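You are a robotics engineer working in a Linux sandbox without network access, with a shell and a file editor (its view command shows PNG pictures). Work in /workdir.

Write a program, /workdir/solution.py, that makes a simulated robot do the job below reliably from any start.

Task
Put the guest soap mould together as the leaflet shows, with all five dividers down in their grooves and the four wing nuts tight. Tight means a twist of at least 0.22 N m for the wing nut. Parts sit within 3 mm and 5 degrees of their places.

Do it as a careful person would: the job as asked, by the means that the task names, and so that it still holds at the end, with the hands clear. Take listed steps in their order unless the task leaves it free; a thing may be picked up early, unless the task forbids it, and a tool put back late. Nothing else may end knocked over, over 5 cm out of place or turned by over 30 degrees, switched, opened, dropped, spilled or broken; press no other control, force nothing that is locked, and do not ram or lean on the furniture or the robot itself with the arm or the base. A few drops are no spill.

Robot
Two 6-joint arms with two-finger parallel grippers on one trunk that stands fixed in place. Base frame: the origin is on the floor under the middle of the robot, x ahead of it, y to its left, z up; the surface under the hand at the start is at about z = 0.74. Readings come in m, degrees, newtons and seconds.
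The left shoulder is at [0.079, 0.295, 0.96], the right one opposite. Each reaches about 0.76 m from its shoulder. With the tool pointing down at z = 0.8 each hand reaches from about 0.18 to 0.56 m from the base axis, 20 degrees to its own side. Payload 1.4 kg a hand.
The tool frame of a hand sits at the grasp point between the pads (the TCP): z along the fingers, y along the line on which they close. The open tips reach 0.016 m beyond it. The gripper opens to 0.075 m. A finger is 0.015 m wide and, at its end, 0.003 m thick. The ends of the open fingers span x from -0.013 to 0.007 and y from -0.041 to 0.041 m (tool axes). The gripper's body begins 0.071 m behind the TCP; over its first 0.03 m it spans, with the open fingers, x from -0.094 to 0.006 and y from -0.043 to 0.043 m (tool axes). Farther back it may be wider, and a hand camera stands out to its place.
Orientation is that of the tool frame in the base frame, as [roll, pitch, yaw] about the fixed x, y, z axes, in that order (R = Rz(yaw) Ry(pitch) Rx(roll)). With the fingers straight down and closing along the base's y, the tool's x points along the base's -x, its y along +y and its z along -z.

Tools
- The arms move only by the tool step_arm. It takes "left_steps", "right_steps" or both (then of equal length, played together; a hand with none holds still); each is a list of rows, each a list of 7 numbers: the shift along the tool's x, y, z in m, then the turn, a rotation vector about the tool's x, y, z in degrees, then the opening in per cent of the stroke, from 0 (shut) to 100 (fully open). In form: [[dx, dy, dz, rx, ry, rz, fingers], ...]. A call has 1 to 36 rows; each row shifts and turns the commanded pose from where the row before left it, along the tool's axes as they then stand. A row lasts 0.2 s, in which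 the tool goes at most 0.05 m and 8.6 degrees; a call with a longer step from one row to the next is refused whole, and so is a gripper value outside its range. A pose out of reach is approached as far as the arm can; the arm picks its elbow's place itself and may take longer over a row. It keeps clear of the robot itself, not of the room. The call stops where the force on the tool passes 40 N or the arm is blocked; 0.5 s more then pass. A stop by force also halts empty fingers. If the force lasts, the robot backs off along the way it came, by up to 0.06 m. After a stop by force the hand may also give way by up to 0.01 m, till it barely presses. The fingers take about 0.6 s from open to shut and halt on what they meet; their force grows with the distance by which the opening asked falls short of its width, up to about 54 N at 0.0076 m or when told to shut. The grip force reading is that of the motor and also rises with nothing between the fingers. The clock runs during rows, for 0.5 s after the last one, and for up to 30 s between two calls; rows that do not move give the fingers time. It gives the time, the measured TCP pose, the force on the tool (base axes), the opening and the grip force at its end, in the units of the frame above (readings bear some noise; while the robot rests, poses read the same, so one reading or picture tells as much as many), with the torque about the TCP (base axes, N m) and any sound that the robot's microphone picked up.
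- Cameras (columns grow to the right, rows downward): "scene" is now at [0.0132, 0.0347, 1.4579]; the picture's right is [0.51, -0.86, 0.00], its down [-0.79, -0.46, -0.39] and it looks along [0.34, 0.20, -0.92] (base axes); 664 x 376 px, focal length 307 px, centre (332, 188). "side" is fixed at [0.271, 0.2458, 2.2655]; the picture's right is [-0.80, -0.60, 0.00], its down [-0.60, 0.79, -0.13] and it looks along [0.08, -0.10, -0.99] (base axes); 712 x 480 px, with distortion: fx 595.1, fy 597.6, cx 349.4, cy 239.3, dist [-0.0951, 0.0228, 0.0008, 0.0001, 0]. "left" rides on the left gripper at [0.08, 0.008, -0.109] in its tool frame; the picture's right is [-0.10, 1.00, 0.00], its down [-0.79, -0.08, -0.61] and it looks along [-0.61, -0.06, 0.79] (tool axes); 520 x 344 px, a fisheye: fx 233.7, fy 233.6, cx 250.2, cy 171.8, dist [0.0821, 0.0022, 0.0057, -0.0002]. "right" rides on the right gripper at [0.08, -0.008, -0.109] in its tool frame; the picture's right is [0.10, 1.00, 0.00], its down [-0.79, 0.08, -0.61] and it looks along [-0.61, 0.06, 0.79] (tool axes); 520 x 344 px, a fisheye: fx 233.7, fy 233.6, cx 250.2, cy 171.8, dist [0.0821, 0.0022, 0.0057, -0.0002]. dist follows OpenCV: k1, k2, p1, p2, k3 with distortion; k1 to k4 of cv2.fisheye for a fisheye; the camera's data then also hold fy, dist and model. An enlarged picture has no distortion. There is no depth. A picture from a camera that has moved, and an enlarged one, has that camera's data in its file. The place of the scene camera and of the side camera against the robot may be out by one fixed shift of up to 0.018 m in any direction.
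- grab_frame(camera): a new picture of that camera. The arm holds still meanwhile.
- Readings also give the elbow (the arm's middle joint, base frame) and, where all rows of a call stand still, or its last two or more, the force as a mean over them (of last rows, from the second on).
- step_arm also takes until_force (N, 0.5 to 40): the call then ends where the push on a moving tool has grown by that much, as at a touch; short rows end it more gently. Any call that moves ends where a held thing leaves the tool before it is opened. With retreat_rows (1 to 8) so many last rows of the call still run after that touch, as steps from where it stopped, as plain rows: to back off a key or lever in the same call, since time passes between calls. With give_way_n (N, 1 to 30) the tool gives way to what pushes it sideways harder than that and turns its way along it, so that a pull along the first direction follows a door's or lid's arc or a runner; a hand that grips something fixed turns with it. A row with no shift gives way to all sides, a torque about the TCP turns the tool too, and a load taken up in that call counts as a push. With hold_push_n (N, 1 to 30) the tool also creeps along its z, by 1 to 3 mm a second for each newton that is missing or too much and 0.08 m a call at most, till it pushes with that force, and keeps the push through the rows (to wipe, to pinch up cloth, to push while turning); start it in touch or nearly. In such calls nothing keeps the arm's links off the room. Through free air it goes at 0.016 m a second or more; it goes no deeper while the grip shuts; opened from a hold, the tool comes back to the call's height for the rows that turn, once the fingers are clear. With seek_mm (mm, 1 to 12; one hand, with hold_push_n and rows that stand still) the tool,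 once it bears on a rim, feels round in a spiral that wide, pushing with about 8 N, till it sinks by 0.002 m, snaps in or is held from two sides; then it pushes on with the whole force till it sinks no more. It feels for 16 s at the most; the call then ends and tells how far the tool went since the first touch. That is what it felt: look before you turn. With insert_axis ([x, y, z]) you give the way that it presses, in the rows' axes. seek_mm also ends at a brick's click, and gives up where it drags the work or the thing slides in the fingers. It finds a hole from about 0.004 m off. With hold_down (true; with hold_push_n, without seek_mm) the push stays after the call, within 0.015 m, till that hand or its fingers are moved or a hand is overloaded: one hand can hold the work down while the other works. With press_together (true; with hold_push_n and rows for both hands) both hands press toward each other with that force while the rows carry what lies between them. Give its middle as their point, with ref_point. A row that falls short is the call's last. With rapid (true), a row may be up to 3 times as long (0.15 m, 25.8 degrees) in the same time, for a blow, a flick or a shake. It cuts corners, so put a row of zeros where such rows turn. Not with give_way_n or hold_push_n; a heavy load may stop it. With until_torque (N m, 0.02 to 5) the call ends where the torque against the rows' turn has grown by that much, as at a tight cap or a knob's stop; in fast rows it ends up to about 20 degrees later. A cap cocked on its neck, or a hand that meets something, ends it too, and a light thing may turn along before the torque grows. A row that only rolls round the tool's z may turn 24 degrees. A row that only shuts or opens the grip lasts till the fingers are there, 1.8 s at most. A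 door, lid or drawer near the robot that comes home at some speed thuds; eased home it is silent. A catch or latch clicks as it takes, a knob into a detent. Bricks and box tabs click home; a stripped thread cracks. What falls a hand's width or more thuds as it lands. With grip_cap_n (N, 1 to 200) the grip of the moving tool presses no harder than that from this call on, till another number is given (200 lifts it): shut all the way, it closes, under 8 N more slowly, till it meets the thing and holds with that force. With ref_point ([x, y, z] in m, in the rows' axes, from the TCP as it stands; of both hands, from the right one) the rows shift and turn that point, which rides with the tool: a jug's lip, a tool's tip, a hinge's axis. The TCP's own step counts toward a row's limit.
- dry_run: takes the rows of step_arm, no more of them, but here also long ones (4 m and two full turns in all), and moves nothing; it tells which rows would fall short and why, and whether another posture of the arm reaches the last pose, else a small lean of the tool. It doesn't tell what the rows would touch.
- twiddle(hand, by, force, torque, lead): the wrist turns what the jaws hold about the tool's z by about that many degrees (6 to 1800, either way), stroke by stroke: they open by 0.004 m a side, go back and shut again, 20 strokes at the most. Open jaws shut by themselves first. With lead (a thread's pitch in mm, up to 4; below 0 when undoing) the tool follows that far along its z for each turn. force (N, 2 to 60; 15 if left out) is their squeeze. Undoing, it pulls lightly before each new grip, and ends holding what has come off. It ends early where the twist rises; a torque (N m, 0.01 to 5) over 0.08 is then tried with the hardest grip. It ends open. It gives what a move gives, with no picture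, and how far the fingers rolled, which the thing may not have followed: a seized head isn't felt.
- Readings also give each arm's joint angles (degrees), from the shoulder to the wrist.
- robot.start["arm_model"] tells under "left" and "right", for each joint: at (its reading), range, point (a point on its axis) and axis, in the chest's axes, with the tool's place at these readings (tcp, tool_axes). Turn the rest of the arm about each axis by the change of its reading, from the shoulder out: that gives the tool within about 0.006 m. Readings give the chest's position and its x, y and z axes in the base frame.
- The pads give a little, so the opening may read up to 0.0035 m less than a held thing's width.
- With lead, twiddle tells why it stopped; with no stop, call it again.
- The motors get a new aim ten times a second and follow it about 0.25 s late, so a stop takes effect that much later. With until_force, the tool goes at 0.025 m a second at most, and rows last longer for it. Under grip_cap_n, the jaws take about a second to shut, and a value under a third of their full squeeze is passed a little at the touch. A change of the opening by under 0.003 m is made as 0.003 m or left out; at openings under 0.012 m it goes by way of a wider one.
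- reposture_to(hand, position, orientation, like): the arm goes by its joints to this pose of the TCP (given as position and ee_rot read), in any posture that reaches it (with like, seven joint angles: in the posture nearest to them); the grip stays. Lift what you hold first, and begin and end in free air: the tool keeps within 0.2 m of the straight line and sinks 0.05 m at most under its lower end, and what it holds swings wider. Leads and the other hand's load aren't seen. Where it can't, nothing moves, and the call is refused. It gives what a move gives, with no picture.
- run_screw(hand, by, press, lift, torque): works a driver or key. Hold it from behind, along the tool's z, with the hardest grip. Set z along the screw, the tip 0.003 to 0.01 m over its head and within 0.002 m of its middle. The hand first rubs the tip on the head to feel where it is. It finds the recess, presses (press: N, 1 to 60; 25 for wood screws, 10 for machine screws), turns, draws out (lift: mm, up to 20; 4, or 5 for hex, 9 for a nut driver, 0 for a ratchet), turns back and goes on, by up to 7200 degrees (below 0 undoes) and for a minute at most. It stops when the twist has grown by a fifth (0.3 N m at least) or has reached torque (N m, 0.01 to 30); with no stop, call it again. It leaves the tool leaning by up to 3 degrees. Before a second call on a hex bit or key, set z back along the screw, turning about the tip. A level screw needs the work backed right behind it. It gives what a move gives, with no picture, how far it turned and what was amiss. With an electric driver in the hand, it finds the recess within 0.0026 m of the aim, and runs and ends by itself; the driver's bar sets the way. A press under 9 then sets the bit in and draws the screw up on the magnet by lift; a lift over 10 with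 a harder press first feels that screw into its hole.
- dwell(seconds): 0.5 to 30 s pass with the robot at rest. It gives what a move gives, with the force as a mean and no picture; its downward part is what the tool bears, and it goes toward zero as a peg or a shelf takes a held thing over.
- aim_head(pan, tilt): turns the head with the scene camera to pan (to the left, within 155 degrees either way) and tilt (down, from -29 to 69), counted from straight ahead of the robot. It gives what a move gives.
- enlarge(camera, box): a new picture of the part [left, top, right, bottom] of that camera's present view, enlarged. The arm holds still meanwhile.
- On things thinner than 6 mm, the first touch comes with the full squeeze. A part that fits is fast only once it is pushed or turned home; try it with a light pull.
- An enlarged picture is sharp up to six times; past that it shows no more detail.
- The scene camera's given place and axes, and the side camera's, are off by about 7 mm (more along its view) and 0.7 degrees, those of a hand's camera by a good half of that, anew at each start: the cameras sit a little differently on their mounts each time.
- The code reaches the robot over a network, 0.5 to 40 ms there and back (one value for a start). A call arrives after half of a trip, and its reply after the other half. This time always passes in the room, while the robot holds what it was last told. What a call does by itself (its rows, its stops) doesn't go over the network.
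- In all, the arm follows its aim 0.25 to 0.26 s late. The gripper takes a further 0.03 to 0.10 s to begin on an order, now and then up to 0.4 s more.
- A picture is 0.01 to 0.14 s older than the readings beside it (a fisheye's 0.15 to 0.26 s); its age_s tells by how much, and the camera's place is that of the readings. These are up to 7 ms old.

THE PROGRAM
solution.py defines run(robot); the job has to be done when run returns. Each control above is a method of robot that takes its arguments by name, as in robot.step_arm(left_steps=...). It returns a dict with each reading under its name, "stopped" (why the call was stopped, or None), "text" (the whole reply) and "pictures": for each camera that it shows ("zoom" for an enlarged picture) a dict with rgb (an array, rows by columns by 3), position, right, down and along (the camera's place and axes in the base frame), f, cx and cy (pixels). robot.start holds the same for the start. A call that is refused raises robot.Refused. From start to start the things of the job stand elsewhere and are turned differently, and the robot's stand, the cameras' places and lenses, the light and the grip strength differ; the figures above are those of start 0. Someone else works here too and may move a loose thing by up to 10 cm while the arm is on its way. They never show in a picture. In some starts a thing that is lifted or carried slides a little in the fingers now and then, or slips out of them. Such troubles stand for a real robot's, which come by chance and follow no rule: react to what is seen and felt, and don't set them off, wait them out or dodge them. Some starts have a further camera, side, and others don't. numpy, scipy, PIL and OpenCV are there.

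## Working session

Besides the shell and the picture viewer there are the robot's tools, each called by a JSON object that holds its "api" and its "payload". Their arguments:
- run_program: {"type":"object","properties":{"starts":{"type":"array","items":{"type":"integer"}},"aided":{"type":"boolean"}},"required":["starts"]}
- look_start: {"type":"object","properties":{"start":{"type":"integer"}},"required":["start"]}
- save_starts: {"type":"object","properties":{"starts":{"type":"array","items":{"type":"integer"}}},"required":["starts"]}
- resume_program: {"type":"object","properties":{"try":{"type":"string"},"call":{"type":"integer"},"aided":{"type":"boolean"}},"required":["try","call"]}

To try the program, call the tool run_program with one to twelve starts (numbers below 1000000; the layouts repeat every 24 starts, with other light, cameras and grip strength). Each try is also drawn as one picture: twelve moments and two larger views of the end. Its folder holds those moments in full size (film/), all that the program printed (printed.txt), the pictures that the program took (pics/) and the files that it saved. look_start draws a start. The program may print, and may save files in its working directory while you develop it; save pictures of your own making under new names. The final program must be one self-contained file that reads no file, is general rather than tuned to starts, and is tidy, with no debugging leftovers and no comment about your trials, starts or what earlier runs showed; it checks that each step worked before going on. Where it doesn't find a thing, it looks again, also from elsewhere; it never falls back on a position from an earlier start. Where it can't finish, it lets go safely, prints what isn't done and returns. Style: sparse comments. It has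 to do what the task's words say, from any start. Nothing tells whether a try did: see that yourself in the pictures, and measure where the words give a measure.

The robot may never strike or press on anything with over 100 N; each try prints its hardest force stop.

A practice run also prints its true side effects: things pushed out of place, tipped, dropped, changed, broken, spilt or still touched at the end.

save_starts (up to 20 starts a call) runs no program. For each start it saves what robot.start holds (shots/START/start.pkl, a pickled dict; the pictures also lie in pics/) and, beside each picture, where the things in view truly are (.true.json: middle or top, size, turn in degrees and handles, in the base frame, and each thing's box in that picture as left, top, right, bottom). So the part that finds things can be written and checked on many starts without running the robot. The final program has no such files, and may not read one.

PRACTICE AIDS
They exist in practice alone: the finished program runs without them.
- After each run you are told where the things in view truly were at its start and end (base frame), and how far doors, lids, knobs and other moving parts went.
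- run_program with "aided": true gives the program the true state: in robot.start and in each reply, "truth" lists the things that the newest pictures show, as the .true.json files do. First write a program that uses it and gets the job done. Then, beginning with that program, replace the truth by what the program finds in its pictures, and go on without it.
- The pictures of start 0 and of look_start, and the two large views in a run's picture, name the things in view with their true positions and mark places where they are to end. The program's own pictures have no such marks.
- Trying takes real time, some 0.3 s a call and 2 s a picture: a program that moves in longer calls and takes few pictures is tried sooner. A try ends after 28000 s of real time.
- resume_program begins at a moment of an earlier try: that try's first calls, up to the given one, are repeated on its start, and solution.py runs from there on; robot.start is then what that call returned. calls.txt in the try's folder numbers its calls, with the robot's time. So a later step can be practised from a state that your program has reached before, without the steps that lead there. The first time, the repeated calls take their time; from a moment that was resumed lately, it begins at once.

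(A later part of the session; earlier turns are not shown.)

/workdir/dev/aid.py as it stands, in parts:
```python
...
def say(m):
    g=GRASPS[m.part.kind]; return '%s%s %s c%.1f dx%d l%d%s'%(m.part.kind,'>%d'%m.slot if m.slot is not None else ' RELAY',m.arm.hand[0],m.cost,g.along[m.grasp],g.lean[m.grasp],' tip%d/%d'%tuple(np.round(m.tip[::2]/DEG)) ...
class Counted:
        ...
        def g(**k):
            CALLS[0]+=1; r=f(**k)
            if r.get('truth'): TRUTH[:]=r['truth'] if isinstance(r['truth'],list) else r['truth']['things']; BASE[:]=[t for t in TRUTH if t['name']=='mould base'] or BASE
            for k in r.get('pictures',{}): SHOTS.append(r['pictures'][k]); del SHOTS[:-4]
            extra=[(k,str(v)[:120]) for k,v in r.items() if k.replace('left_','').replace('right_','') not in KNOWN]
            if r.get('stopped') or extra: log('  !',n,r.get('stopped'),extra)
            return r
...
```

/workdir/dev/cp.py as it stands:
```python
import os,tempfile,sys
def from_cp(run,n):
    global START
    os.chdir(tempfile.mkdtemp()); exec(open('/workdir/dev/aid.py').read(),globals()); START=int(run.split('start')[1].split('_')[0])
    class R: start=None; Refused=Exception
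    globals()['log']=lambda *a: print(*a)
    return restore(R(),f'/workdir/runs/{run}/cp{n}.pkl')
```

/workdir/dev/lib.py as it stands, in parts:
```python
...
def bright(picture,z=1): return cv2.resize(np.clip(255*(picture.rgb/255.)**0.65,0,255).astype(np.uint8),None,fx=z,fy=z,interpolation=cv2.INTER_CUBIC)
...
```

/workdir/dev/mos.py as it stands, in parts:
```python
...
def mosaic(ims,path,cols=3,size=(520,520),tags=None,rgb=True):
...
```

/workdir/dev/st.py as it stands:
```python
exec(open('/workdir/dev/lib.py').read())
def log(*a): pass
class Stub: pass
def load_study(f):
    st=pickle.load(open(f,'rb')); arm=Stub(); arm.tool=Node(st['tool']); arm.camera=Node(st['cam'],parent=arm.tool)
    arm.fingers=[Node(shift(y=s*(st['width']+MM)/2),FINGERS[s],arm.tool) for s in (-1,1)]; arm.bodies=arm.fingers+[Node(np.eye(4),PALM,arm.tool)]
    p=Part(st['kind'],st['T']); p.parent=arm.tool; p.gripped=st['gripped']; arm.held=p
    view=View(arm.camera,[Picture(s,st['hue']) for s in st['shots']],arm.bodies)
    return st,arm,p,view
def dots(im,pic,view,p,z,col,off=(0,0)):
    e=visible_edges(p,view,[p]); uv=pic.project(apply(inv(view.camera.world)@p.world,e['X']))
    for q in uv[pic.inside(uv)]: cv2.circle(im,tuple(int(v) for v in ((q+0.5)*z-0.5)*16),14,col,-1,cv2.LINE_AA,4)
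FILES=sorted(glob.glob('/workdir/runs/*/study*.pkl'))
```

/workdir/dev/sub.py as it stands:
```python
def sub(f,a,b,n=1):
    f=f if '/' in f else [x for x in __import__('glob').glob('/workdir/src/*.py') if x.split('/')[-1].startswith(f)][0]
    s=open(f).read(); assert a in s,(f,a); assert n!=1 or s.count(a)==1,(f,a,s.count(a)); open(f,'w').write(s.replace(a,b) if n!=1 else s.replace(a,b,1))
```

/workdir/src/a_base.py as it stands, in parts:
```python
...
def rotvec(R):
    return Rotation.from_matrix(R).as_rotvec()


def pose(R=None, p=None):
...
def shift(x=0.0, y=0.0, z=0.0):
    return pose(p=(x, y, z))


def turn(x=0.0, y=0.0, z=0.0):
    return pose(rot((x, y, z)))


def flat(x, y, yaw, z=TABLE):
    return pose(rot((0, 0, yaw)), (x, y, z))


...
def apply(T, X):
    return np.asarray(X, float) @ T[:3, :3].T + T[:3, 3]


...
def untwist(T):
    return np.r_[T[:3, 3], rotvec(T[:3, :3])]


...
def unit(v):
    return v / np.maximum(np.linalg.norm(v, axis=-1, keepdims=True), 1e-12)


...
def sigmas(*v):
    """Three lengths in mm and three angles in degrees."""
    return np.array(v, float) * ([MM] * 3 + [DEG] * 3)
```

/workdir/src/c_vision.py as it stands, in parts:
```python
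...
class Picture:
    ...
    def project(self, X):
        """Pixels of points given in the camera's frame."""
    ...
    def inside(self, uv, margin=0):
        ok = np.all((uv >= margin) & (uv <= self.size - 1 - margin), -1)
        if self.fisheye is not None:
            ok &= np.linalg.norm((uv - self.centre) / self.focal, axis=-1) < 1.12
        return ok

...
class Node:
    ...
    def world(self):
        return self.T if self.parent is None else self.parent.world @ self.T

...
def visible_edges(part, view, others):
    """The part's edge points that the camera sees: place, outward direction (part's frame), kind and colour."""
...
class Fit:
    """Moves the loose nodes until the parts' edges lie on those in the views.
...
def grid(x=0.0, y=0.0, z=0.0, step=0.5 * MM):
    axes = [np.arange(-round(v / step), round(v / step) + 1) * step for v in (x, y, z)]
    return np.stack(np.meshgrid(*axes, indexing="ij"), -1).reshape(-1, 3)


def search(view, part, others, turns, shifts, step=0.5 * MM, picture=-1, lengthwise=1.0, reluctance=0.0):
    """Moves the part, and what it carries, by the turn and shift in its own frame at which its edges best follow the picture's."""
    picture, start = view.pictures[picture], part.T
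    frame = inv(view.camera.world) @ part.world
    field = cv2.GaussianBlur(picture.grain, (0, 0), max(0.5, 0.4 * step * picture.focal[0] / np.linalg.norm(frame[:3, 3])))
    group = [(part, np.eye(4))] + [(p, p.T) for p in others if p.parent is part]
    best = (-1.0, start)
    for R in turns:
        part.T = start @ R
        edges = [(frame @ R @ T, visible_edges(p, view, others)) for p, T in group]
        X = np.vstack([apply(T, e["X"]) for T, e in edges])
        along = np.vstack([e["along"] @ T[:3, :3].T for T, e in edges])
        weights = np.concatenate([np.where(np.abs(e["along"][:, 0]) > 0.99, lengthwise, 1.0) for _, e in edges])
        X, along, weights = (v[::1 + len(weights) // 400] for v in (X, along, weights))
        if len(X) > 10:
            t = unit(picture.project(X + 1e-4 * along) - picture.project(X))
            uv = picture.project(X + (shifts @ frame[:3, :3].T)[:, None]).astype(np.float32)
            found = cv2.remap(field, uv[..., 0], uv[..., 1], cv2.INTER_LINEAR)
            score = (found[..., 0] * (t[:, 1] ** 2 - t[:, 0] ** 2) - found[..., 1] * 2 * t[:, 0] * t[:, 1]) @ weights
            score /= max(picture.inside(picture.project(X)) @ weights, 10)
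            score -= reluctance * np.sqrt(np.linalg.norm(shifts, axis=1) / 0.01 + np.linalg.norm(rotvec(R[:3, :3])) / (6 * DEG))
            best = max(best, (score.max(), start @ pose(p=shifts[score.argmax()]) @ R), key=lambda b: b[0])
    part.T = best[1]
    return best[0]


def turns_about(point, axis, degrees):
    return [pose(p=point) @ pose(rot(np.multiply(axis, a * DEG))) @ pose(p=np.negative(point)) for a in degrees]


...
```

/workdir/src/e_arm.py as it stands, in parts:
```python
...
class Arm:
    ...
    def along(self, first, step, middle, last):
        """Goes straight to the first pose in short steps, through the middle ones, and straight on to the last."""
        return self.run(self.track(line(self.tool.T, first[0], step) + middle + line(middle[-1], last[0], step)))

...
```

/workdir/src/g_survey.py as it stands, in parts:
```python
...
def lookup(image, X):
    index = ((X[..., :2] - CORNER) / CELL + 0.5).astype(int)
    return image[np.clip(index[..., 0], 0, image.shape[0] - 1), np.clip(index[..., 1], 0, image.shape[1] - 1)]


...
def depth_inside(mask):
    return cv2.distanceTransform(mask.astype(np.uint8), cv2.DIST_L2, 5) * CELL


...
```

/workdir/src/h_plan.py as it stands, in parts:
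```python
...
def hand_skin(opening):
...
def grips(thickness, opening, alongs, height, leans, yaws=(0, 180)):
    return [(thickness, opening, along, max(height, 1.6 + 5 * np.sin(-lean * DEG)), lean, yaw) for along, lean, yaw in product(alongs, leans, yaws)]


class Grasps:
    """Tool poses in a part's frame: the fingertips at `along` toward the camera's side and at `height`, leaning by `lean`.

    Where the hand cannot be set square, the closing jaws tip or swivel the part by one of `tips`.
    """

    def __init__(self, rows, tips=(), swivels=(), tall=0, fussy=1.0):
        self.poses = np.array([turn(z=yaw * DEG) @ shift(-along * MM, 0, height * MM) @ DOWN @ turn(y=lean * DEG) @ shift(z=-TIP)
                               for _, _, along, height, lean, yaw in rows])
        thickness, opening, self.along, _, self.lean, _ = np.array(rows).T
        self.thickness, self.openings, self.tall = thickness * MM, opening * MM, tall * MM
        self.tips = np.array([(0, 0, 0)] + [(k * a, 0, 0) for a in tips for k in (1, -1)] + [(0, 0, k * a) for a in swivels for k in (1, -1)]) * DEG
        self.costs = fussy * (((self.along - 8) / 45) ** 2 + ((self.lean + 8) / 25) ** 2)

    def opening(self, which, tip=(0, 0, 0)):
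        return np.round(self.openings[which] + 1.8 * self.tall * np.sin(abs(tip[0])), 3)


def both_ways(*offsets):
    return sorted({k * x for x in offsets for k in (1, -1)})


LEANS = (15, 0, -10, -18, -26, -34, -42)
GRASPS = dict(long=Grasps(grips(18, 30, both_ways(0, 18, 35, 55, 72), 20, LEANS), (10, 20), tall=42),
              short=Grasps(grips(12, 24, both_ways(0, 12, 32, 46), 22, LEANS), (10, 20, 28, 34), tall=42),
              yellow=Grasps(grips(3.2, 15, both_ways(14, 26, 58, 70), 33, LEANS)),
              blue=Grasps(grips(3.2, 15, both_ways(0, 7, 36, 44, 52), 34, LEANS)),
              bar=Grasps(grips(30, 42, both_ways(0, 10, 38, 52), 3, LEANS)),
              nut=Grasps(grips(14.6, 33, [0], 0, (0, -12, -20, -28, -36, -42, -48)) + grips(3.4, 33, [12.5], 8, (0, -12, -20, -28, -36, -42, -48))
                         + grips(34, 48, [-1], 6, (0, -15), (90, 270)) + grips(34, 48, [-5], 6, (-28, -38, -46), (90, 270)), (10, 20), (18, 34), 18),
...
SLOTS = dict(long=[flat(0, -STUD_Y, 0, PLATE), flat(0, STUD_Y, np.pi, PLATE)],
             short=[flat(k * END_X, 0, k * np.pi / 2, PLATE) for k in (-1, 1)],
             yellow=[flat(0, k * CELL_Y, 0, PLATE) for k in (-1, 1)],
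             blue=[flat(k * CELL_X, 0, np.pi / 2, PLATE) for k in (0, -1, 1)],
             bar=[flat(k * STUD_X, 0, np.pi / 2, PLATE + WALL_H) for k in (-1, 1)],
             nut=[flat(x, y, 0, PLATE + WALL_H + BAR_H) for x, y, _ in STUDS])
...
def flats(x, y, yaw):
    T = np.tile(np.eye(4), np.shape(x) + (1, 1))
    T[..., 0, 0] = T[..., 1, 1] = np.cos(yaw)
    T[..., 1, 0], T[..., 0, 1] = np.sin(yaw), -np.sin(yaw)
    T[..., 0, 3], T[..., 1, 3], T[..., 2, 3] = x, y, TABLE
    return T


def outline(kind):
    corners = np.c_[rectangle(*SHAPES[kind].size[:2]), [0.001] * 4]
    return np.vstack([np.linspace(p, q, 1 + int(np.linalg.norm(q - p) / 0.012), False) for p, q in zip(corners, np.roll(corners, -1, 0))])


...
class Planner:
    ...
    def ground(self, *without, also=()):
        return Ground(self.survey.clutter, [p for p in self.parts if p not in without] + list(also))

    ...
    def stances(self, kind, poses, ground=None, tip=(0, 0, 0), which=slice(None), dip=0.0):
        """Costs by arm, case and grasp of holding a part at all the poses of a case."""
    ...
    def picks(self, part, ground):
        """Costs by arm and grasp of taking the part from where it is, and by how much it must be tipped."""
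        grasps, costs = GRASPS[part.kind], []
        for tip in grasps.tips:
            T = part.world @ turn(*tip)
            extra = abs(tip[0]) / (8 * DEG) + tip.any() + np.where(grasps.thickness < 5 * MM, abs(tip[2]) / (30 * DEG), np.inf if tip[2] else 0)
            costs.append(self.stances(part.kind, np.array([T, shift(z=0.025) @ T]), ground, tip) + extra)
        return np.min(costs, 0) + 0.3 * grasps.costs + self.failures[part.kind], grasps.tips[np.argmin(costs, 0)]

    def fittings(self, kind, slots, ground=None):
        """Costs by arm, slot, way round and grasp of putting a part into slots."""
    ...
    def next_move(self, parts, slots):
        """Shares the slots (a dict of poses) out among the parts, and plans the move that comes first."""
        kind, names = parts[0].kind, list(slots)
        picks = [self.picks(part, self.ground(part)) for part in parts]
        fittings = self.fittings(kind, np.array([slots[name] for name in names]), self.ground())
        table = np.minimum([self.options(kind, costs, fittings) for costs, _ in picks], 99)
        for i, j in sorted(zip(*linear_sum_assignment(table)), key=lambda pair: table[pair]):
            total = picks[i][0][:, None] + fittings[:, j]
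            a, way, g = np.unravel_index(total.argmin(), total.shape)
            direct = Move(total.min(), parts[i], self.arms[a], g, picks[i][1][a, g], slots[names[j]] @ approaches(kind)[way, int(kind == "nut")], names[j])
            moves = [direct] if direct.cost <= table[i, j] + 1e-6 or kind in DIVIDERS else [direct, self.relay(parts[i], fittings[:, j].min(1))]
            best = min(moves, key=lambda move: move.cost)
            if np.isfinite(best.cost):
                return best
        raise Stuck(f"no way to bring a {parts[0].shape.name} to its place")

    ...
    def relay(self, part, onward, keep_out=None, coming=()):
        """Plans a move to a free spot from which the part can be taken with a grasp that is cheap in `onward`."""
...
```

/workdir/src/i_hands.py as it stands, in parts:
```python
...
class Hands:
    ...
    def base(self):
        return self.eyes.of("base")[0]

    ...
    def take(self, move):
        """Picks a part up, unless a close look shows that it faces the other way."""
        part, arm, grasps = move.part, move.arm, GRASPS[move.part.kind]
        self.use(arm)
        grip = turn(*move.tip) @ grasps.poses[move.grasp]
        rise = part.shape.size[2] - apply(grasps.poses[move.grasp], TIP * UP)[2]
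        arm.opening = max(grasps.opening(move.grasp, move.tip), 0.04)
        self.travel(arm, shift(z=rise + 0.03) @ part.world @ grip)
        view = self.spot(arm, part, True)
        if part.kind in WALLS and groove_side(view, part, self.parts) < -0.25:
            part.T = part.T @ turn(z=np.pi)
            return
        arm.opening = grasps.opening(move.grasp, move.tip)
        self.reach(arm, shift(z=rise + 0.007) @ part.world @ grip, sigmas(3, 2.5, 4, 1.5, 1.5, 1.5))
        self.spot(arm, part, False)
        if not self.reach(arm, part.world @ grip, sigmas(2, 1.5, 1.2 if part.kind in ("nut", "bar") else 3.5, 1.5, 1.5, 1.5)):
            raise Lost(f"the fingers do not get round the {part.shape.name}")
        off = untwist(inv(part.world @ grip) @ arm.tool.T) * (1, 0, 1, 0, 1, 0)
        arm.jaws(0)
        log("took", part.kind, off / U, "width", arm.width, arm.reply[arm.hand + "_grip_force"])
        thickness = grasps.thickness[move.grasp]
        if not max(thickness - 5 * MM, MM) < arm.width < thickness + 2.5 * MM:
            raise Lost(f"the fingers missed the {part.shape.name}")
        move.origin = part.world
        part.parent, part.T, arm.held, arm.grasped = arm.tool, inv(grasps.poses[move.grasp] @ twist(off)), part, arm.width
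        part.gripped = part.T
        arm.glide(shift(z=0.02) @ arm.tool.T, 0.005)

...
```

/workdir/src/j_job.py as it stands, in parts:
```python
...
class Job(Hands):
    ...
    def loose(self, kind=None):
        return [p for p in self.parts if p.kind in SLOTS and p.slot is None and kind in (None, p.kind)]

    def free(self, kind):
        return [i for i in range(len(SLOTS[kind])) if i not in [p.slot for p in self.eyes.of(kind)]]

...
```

```bash
cd /workdir; python3 - <<'EOF'
exec(open('/workdir/dev/sub.py').read())
sub('h_','''        self.tips = np.array([(0, 0, 0)] + [(k * a, 0, 0) for a in tips for k in (1, -1)] + [(0, 0, k * a) for a in swivels for k in (1, -1)]) * DEG
''','''        self.tips = np.array([(a, 0, b) for a in both_ways(0, *tips) for b in both_ways(0, *swivels)]) * DEG
''')
s=open('src/h_plan.py').read()
bw='''def both_ways(*offsets):
    return sorted({k * x for x in offsets for k in (1, -1)})


'''
s=s.replace(bw,'').replace('class Grasps:',bw+'class Grasps:')
s=s.replace('grips(3.4, 33, [12.5], 8,','grips(3.4, 22, [12.5], 9,')
s=s.replace('T = part.world @ turn(*tip)\n','T = part.world @ tipped(tip)\n')
s=s.replace('class Grasps:','def tipped(tip):\n    return turn(z=tip[2]) @ turn(x=tip[0])\n\n\nclass Grasps:')
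open('src/h_plan.py','w').write(s)
sub('i_h','grip = turn(*move.tip) @','grip = tipped(move.tip) @')
EOF
cat > dev/t13.py <<'EOF'
exec(open('/workdir/dev/cp.py').read())
j=from_cp('029_start1',586); pl=j.planner
p=j.loose('nut')[0]; g=GRASPS['nut']; t=time.time()
c,tips=pl.picks(p,pl.ground(p)); print(time.time()-t)
for a,k in np.argwhere(np.isfinite(c)): print(a,k,c[a,k],g.along[k],g.lean[k],g.thickness[k],tips[a,k]/DEG)
print(say(pl.next_move([p],{i:j.base.world@SLOTS['nut'][i] for i in j.free('nut')})))
for yaw in range(0,180,15):
    p.T=flat(*p.T[:2,3],yaw*DEG); print(yaw,'%.1f'%pl.picks(p,pl.ground(p))[0].min(),end='; ')
EOF
python3 dev/t13.py
```

```text
0.15597176551818848
1 27 5.348358143114042 12.5 -48.0 0.0034 [-10.   0.  18.]Traceback (most recent call last):
  File "/workdir/dev/t13.py", line 6, in <module>
    print(say(pl.next_move([p],{i:j.base.world@SLOTS['nut'][i] for i in j.free('nut')})))
              ~~~~~~~~~~~~^^^^^^^^^^^^^^^^^^^^^^^^^^^^^^^^^^^^^^^^^^^^^^^^^^^^^^^^^^^^^
  File "/workdir/src/h_plan.py", line 192, in next_move
    raise Stuck(f"no way to bring a {parts[0].shape.name} to its place")
Stuck: no way to bring a wing nut to its place
```

```bash
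cd /workdir; cat > dev/t13.py <<'EOF'
exec(open('/workdir/dev/cp.py').read())
j=from_cp('029_start1',586); pl=j.planner
p=j.loose('nut')[0]; g=GRASPS['nut']; ground=pl.ground(p)
x,y,yaw=(v.ravel() for v in np.meshgrid(np.arange(0.2,0.7,0.015),np.arange(-0.45,0.65,0.015),np.arange(0,360,30)*DEG)); sp=flats(x,y,yaw)
free=(ground.gap(sp,outline('nut'),0.014)>0)&(lookup(depth_inside(j.survey.table),sp[:,:3,3])>0.03); sp=sp[free]
c0=pl.stances('nut',sp[:,None],None,which=np.array([27]))[1,:,0]; sp=sp[np.isfinite(c0)]; print(len(sp))
c=pl.stances('nut',np.stack([sp,shift(z=0.03)@sp],1),ground,which=np.array([27]))[1,:,0]; ok=np.isfinite(c); print(ok.sum())
h=np.clip((ground.heights[0]-TABLE)/0.12,0,1)**0.5*255; im=np.dstack([h,j.survey.table*80+h*0.5,h*0]).astype(np.uint8)
for T,o in zip(sp,ok):
    i,k=((T[:2,3]-CORNER)/CELL).astype(int)
    if o: im[i-1:i+2,k-1:k+2]=(0,0,255)
    else: im[i,k]=255
cv2.imwrite('/workdir/pics/a.png',cv2.resize(im[::-1,::-1][80:460,160:700],None,fx=2,fy=2))
T=p.world@g.poses[27]; X=apply(T,hand_skin(0.022)); print(np.sort(X[:,2])[:5]-TABLE, X[X[:,2].argmin()]-p.world[:3,3])
EOF
python3 dev/t13.py
```

```text
1599
249
[0.01 0.01 0.01 0.01 0.01] [-0.02 -0.01  0.01]
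```

View /workdir/pics/a.png

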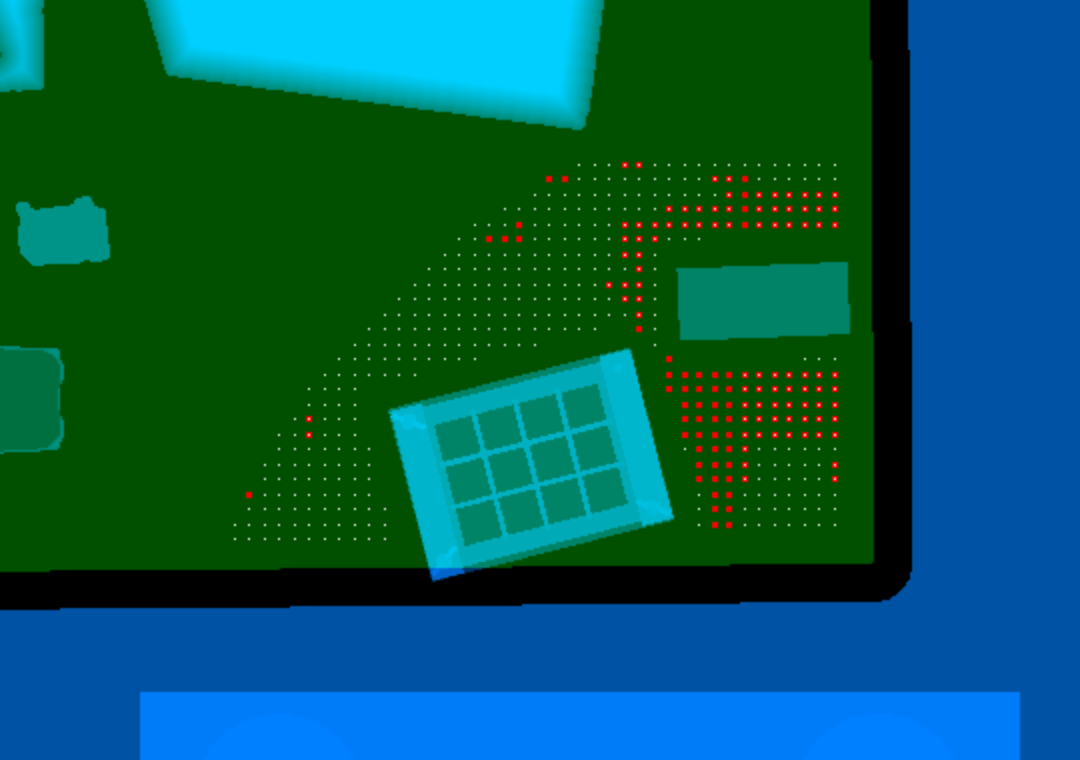

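```bash
cd /workdir; python3 - <<'EOF'
exec(open('/workdir/dev/sub.py').read())
sub('h_','''            if np.isfinite(best.cost):
                return best
''','''            if not np.isfinite(best.cost) and kind not in DIVIDERS and np.isfinite(fittings[:, j].min()) and picks[i][0].min() > 1.5:
                best = self.relay(parts[i], np.tile(2 * GRASPS[kind].costs, (2, 1)))
            if np.isfinite(best.cost):
                return best
''')
sub('c_','lengthwise=1.0, reluctance=0.0):','lengthwise=1.0, reluctance=0.0, stiff=1.0):')
sub('c_','np.linalg.norm(shifts, axis=1) / 0.01','np.linalg.norm(shifts * stiff, axis=1) / 0.01')
EOF
cat > dev/st2.py <<'EOF'
exec(open('/workdir/dev/st.py').read())
def slide(view,part,rel=0.05,stiff=(8,1,1),xs=0.004,pic=0,lw=0.25):
    pivot=apply(inv(part.T),0.6*TIP*UP); before=part.T
    search(view,part,[part],turns_about(pivot,(0,1,0),np.arange(-24,24.1,2)),grid(xs,0,0.012,MM)-0.009*UP,MM,pic,lw,rel,stiff)
    return untwist(inv(before)@part.T)
D=[load_study(f)+(f,) for f in FILES]; D=[d for d in D if d[0]['kind']!='nut' and abs(d[0]['e0'][5]-d[0]['e0'][6])<2 and d[0]['e0'][2]<5]
def test(**k):
    R={}
    for st,arm,p,view,f in D:
        T0=st['T']@shift(z=st['e0'][2]*MM*(abs(st['e0'][2])>4))
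        for dz,th in ((0,0),(7,0),(14,0),(0,12)):
            pv=apply(inv(T0),0.6*TIP*UP); p.T=T0@inv(turns_about(pv,(0,1,0),[th])[0])@shift(z=dz*MM); slide(view,p,**k); e=untwist(inv(T0)@p.T)/U
            R.setdefault((st['kind'],dz,th),[]).append(e[::2])
    for key in sorted(R):
        E=np.array(R[key]); bad=(np.abs(E)>(3.5,3.5,3.5)).any(1); print(key,len(E),'mean',E[~bad].mean(0).round(1),'sd',E[~bad].std(0).round(1),'bad',E[bad].round().astype(int).tolist())
if __name__=='__main__': test(**eval('dict(%s)'%sys.argv[1]))
EOF
time python3 dev/st2.py ""
```

```text
('bar', 0, 0) 14 mean [-0.   0.3  0.3] sd [0.1 1.3 0.7] bad []
('bar', 0, 12) 14 mean [-0.2  0.1  0.4] sd [0.5 1.4 0.8] bad []
('bar', 7, 0) 14 mean [-0.1 -0.   0.4] sd [0.5 1.6 0.8] bad []
('bar', 14, 0) 14 mean [-0.2 -0.   0.6] sd [0.6 1.4 0.9] bad []
('blue', 0, 0) 11 mean [ 0.3 -0.3 -0.4] sd [0.6 1.2 0.8] bad [[2, -4, 0]]
('blue', 0, 12) 11 mean [ 0.7 -0.7 -0.7] sd [0.5 1.8 0.9] bad [[1, -4, 0], [2, -5, 0]]
('blue', 7, 0) 11 mean [ 0.7 -0.4 -0.6] sd [0.5 1.8 0.9] bad [[1, -4, 0]]
('blue', 14, 0) 11 mean [ 0.8 -0.2 -0.8] sd [0.6 2.2 1. ] bad [[1, -4, 0], [1, -4, 0], [0, 4, -2]]
('long', 0, 0) 12 mean [0.1 0.3 0. ] sd [0.5 0.4 0. ] bad []
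('long', 0, 12) 12 mean [-0.1  0.4  0. ] sd [0.5 0.5 0. ] bad []
('long', 7, 0) 12 mean [0.  0.3 0. ] sd [0.6 0.6 0. ] bad [[-4, -1, 2]]
('long', 14, 0) 12 mean [-0.3  0.3  0.2] sd [1.1 0.7 0.6] bad []
('short', 0, 0) 7 mean [ 0.  -0.4  0.3] sd [1.  1.1 0.7] bad [[4, 0, -2]]
('short', 0, 12) 7 mean [ 0.3  0.1 -0. ] sd [1.7 0.9 1.1] bad []
('short', 7, 0) 7 mean [-0.1 -0.1  0.3] sd [1.1 0.9 0.7] bad [[4, 0, -2]]
('short', 14, 0) 7 mean [ 0.3  0.2 -0. ] sd [1.4 1.5 1.1] bad []
('yellow', 0, 0) 6 mean [ 0.4 -0.1 -0.5] sd [0.6 0.9 0.9] bad [[0, -5, 0], [0, -5, 0]]
('yellow', 0, 12) 6 mean [ 0.8 -0.2 -1. ] sd [1.  2.4 1.7] bad [[3, 1, -4], [-1, -11, 4]]
('yellow', 7, 0) 6 mean [ 0.  -0.5  0. ] sd [0.  0.5 0. ] bad [[3, 4, -4], [1, 4, -2], [-1, -8, 2], [-1, -8, 2]]
('yellow', 14, 0) 6 mean [ 0.9  0.8 -1. ] sd [0.9 1.8 1. ] bad [[-1, -8, 2], [2, 0, -6], [0, -5, 0], [0, -5, 0]]
real	1m8.159s
user	1m3.202s
sys	0m5.054s
```

```bash
cd /workdir; cat > dev/st3.py <<'EOF'
exec(open('/workdir/dev/st2.py').read().split("if __name__")[0])
D=[d for d in D if d[0]['kind'] in DIVIDERS]
def test(**k):
    R={}
    for st,arm,p,view,f in D:
        T0=st['T']
        for dz,th in ((0,0),(7,0),(0,12)):
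            pv=apply(inv(T0),0.6*TIP*UP); p.T=T0@inv(turns_about(pv,(0,1,0),[th])[0])@shift(z=dz*MM); slide(view,p,**k); e=untwist(inv(T0)@p.T)/U
            R.setdefault(st['kind'],[]).append(e[::2])
    for key in sorted(R):
        E=np.array(R[key]); bad=(np.abs(E)>(3.5,3.5,3.5)).any(1); print(k,key,len(E),'mean',E[~bad].mean(0).round(1),'sd',E[~bad].std(0).round(1),'bad',E[bad].round().astype(int).tolist())
test(lw=0.02); test(lw=0.02,pic=-1); test(lw=0.02,pic=-1,rel=0.12); test(lw=0.02,rel=0.15)
ims=[]
for st,arm,p,view,f in D[::2][:8]:
    p.T=st['T']; pic=view.pictures[-1]; im=bright(pic,1); raw=im.copy(); dots(im,pic,view,p,1,(255,0,0)); ims.append(im)
mosaic(ims,'/workdir/pics/a.png',cols=4,size=(400,400))
EOF
python3 dev/st3.py
```

```text
{'lw': 0.02} blue 33 mean [ 0.6 -0.5 -0.6] sd [0.6 1.7 0.9] bad [[1, -4, 0], [1, -4, 0], [1, -4, 0], [2, -4, 0], [2, -5, 0], [2, -4, 0], [2, -4, 0]]
{'lw': 0.02} yellow 18 mean [ 0.6  0.5 -1. ] sd [0.9 1.3 1. ] bad [[0, -17, 4], [3, 4, -4], [1, 4, -2], [1, 4, -2], [0, -5, 0], [0, -9, 2], [-1, -3, 4], [-2, 0, 4], [-1, -8, 2], [-2, -1, 4]]
{'lw': 0.02, 'pic': -1} blue 33 mean [-0.2  0.7 -0.3] sd [0.7 2.6 0.7] bad [[11, -17, -20], [8, -8, -20], [3, -5, 0], [1, -4, 0], [1, -4, 0], [11, -15, -22], [8, -9, -22], [1, -4, 0], [10, -13, -22], [8, -11, -20], [11, -19, -16], [10, -15, -22], [9, -11, -22], [10, -15, -16], [14, -16, -24], [12, -11, -24], [14, -17, -20], [9, -18, -18], [7, -12, -18], [1, -4, 0], [1, -4, 0], [8, -17, -16], [5, -12, -16], [7, -21, -6], [7, -19, -16], [6, -12, -18], [2, -4, 0]]
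{'lw': 0.02, 'pic': -1} yellow 18 mean [ 0.1  0.1 -0.5] sd [0.2 2.1 0.9] bad [[1, -6, 0], [1, -6, 0], [0, -12, 2], [1, -4, 0], [7, -14, -18], [5, -7, -18], [11, -11, -24], [9, -5, -24], [0, -5, 0], [0, -5, 0], [0, -4, 0], [0, -5, 0], [0, -5, 0], [0, -5, 0]]
{'lw': 0.02, 'pic': -1, 'rel': 0.12} blue 33 mean [-0.   0.2 -0.2] sd [0.7 2.4 0.6] bad [[3, -5, 0], [8, -8, -20], [5, -4, -6], [1, -4, 0], [1, -4, 0], [1, -4, 0], [1, -4, 0], [10, -13, -22], [8, -11, -20], [9, -17, -14], [10, -14, -22], [9, -11, -22], [9, -15, -12], [14, -16, -24], [12, -11, -24], [14, -17, -20], [1, -4, 0], [1, -4, 0], [8, -17, -16], [6, -12, -16], [5, -11, -4], [7, -19, -16], [6, -12, -18], [2, -4, 0]]
{'lw': 0.02, 'pic': -1, 'rel': 0.12} yellow 18 mean [ 0.1  0.1 -0.5] sd [0.2 2.1 0.9] bad [[1, -6, 0], [1, -6, 0], [0, -12, 2], [1, -4, 0], [7, -14, -18], [5, -7, -18], [11, -11, -24], [9, -5, -24], [0, -5, 0], [0, -5, 0], [0, -4, 0], [0, -5, 0], [0, -5, 0], [0, -4, 0]]
{'lw': 0.02, 'rel': 0.15} blue 33 mean [ 0.3 -0.1 -0.5] sd [0.5 1.4 0.8] bad [[1, -4, 0], [2, -5, 0]]
{'lw': 0.02, 'rel': 0.15} yellow 18 mean [ 0.2  0.1 -0.2] sd [0.6 1.4 1.1] bad [[10, 6, -16], [2, 6, -4], [0, 4, 0], [3, 1, -4], [0, -5, 0], [-1, -8, 2], [0, -5, 0], [-1, -8, 2], [-2, -1, 4]]
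```

View /workdir/pics/a.png

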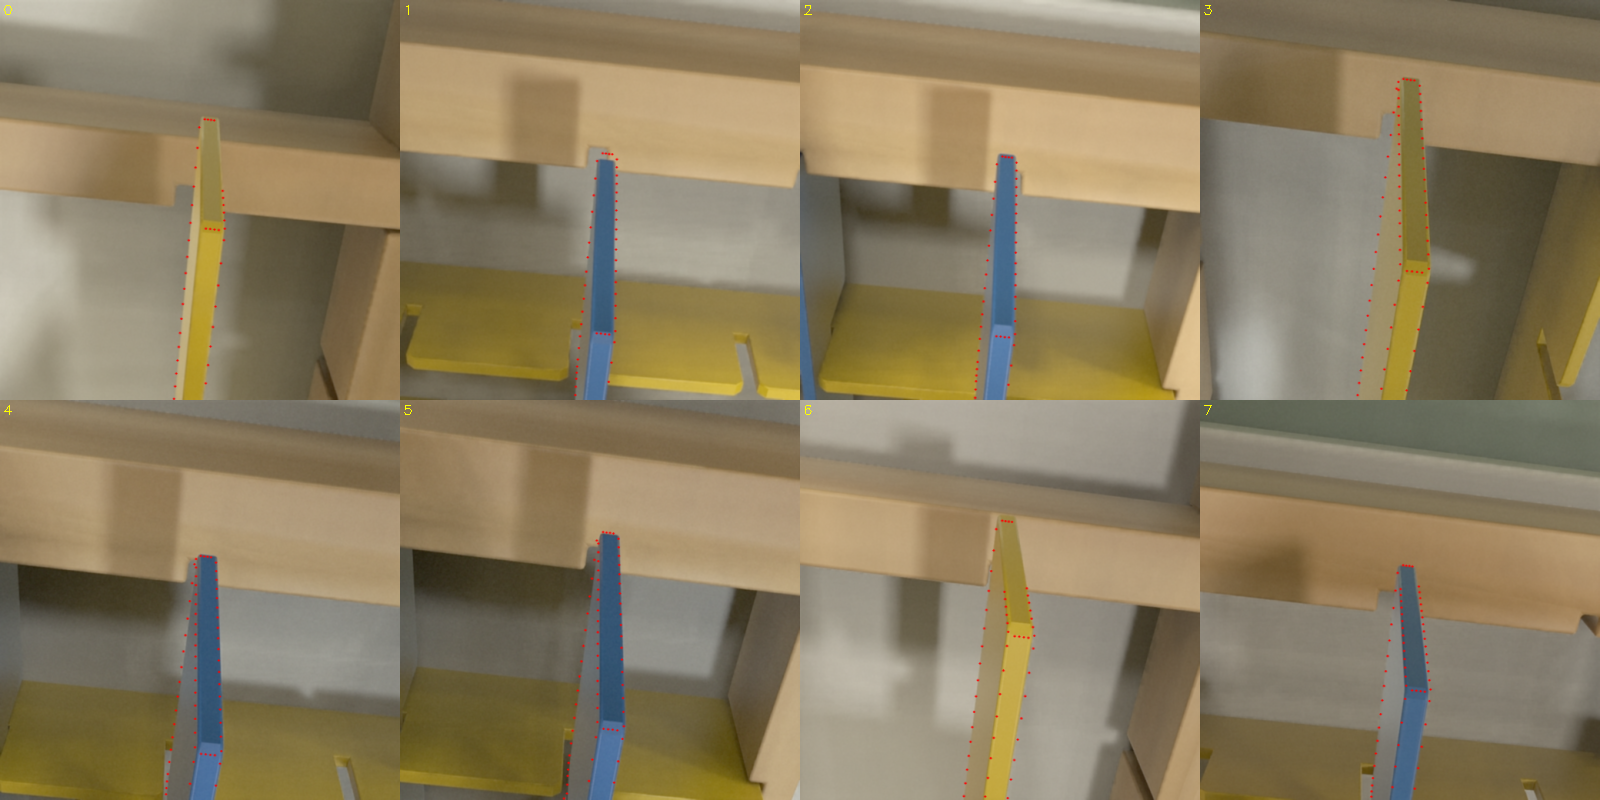

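```bash
cd /workdir; python3 - <<'EOF'
s=open('/workdir/src/c_vision.py').read()
a=s.index('def search('); b=s.index('def turns_about')
s=s[:a]+'''def search(view, part, others, turns, shifts, step=0.5 * MM, pictures=(-1,), lengthwise=1.0, reluctance=0.0, stiff=1.0):
    """Moves the part, and what it carries, by the turn and shift in its own frame at which its edges best follow the pictures'."""
    pictures, start = [view.pictures[i] for i in pictures], part.T
    frame = inv(view.camera.world) @ part.world
    fields = [cv2.GaussianBlur(p.grain, (0, 0), max(0.5, 0.4 * step * p.focal[0] / np.linalg.norm(frame[:3, 3]))) for p in pictures]
    group = [(part, np.eye(4))] + [(p, p.T) for p in others if p.parent is part]
    best, least = (-1.0, start), [10] * len(pictures)
    for k, R in enumerate([np.eye(4)] + turns):
        part.T = start @ R
        edges = [(frame @ R @ T, visible_edges(p, view, others)) for p, T in group]
        X = np.vstack([apply(T, e["X"]) for T, e in edges])
        along = np.vstack([e["along"] @ T[:3, :3].T for T, e in edges])
        weights = np.concatenate([np.where(np.abs(e["along"][:, 0]) > 0.99, lengthwise, 1.0) for _, e in edges])
        X, along, weights = (v[::1 + len(weights) // 400] for v in (X, along, weights))
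        totals = np.maximum([p.inside(p.project(X)) @ weights for p in pictures], least)
        if k == 0:
            least = np.maximum(0.8 * totals, 10)
        elif len(X) > 10:
            score = -reluctance * np.sqrt(np.linalg.norm(shifts * stiff, axis=1) / 0.01 + np.linalg.norm(rotvec(R[:3, :3])) / (6 * DEG))
            for picture, field, total in zip(pictures, fields, totals):
                t = unit(picture.project(X + 1e-4 * along) - picture.project(X))
                uv = picture.project(X + (shifts @ frame[:3, :3].T)[:, None]).astype(np.float32)
                found = cv2.remap(field, uv[..., 0], uv[..., 1], cv2.INTER_LINEAR)
                score += (found[..., 0] * (t[:, 1] ** 2 - t[:, 0] ** 2) - found[..., 1] * 2 * t[:, 0] * t[:, 1]) @ weights / total / len(pictures)
            best = max(best, (score.max(), start @ pose(p=shifts[score.argmax()]) @ R), key=lambda b: b[0])
    part.T = best[1]
    return best[0]


'''+s[b:]
open('/workdir/src/c_vision.py','w').write(s)
EOF
cat > dev/st3.py <<'EOF'
exec(open('/workdir/dev/st2.py').read().split("if __name__")[0])
D=[d for d in D if d[0]['kind'] in DIVIDERS and abs(d[0]['e0'][2])<4]
REF={}
for st,arm,p,view,f in D:
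    p.T=st['T']; search(view,p,[p],turns_about((0,0,0.04),(0,1,0),np.arange(-2,2.1,0.5)),grid(3*MM,0,0,0.25*MM),0.4*MM,(0,-1),0.05,0.03)
    Fit([view],[p],{p:sigmas(1.5,0.3,0.2,0.4,1.2,0.5)},reaches=(1,0.5)); REF[f]=p.T; print(st['kind'],(untwist(inv(st['T'])@p.T)/U).round(1),end='; ')
print()
def test(**k):
    R={}
    for st,arm,p,view,f in D:
        T0=REF[f]
        for dz,th in ((0,0),(4,0),(8,0),(14,0),(0,12),(0,-8)):
            pv=apply(inv(T0),0.6*TIP*UP); p.T=T0@inv(turns_about(pv,(0,1,0),[th])[0])@shift(z=dz*MM); slide(view,p,**k); e=untwist(inv(T0)@p.T)/U
            R.setdefault(st['kind'],[]).append(np.r_[e[::2],dz,th])
    for key in sorted(R):
        E=np.array(R[key]); bad=(np.abs(E[:,:3])>(2.5,2.5,2.5)).any(1); print(k,key,len(E),'sd',E[~bad,:3].std(0).round(1),'bad',E[bad].round().astype(int).tolist())
test(lw=0.1,pic=(0,-1)); test(lw=0.25,pic=(0,-1),rel=0.08)
EOF
python3 dev/st3.py
```

```text
yellow [-0.6  0.   0.   0.3  0.7 -0. ]; yellow [-0.3  0.1  0.   0.2 -0.5  0. ]; blue [ 1.4  0.1  0.  -0.  -1.   0.2]; blue [ 0.5  0.2  0.   0.1 -0.7  0.2]; blue [ 0.1  0.2  0.   0.  -1.1  0.2]; yellow [ 1.2  0.1  0.   0.1 -0.  -0.1]; yellow [ 0.1  0.1  0.   0.2 -0.6 -0.2]; blue [-0.   0.1 -0.  -0.   0.  -0.1]; blue [ 0.2  0.1  0.   0.  -1.  -0.1]; blue [-0.  0.  0.  0. -0.  0.]; blue [ 0.3  0.1  0.  -0.  -0.4 -0.1]; blue [ 0.3  0.1  0.   0.  -0.5  0. ]; yellow [-1.   0.1  0.   0.3  0.2  0.1]; yellow [-1.1  0.1 -0.   0.3  0.4  0.1]; blue [ 0.  -0.1 -0.  -0.1  0.3  0.2]; blue [ 1.1  0.  -0.  -0.1  0.3  0.3]; blue [ 0.7  0.   0.  -0.  -0.9  0.2]; 
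{'lw': 0.1, 'pic': (0, -1)} blue 66 sd [0.1 0.5 0. ] bad [[0, -3, 2, 14, 0]]
{'lw': 0.1, 'pic': (0, -1)} yellow 36 sd [0.2 0.5 0.4] bad [[0, -6, 2, 0, 12], [1, 3, -2, 14, 0], [1, 3, -2, 0, 12], [0, -3, 0, 14, 0], [-2, 0, 4, 0, -8]]
{'lw': 0.25, 'pic': (0, -1), 'rel': 0.08} blue 66 sd [0.1 0.5 0. ] bad []
{'lw': 0.25, 'pic': (0, -1), 'rel': 0.08} yellow 36 sd [0.4 0.4 0.5] bad [[1, 3, -2, 0, 12]]
```

```bash
cd /workdir; ls; wc -l src/*.py
```

```text
data
dev
pics
runs
shots
solution.py
src
start0
   102 src/a_base.py
   210 src/b_shapes.py
   357 src/c_vision.py
    57 src/d_chain.py
   218 src/e_arm.py
    97 src/f_world.py
   245 src/g_survey.py
   348 src/h_plan.py
   277 src/i_hands.py
   111 src/i_mate.py
   109 src/i_nut.py
   121 src/j_job.py
  2252 total
```

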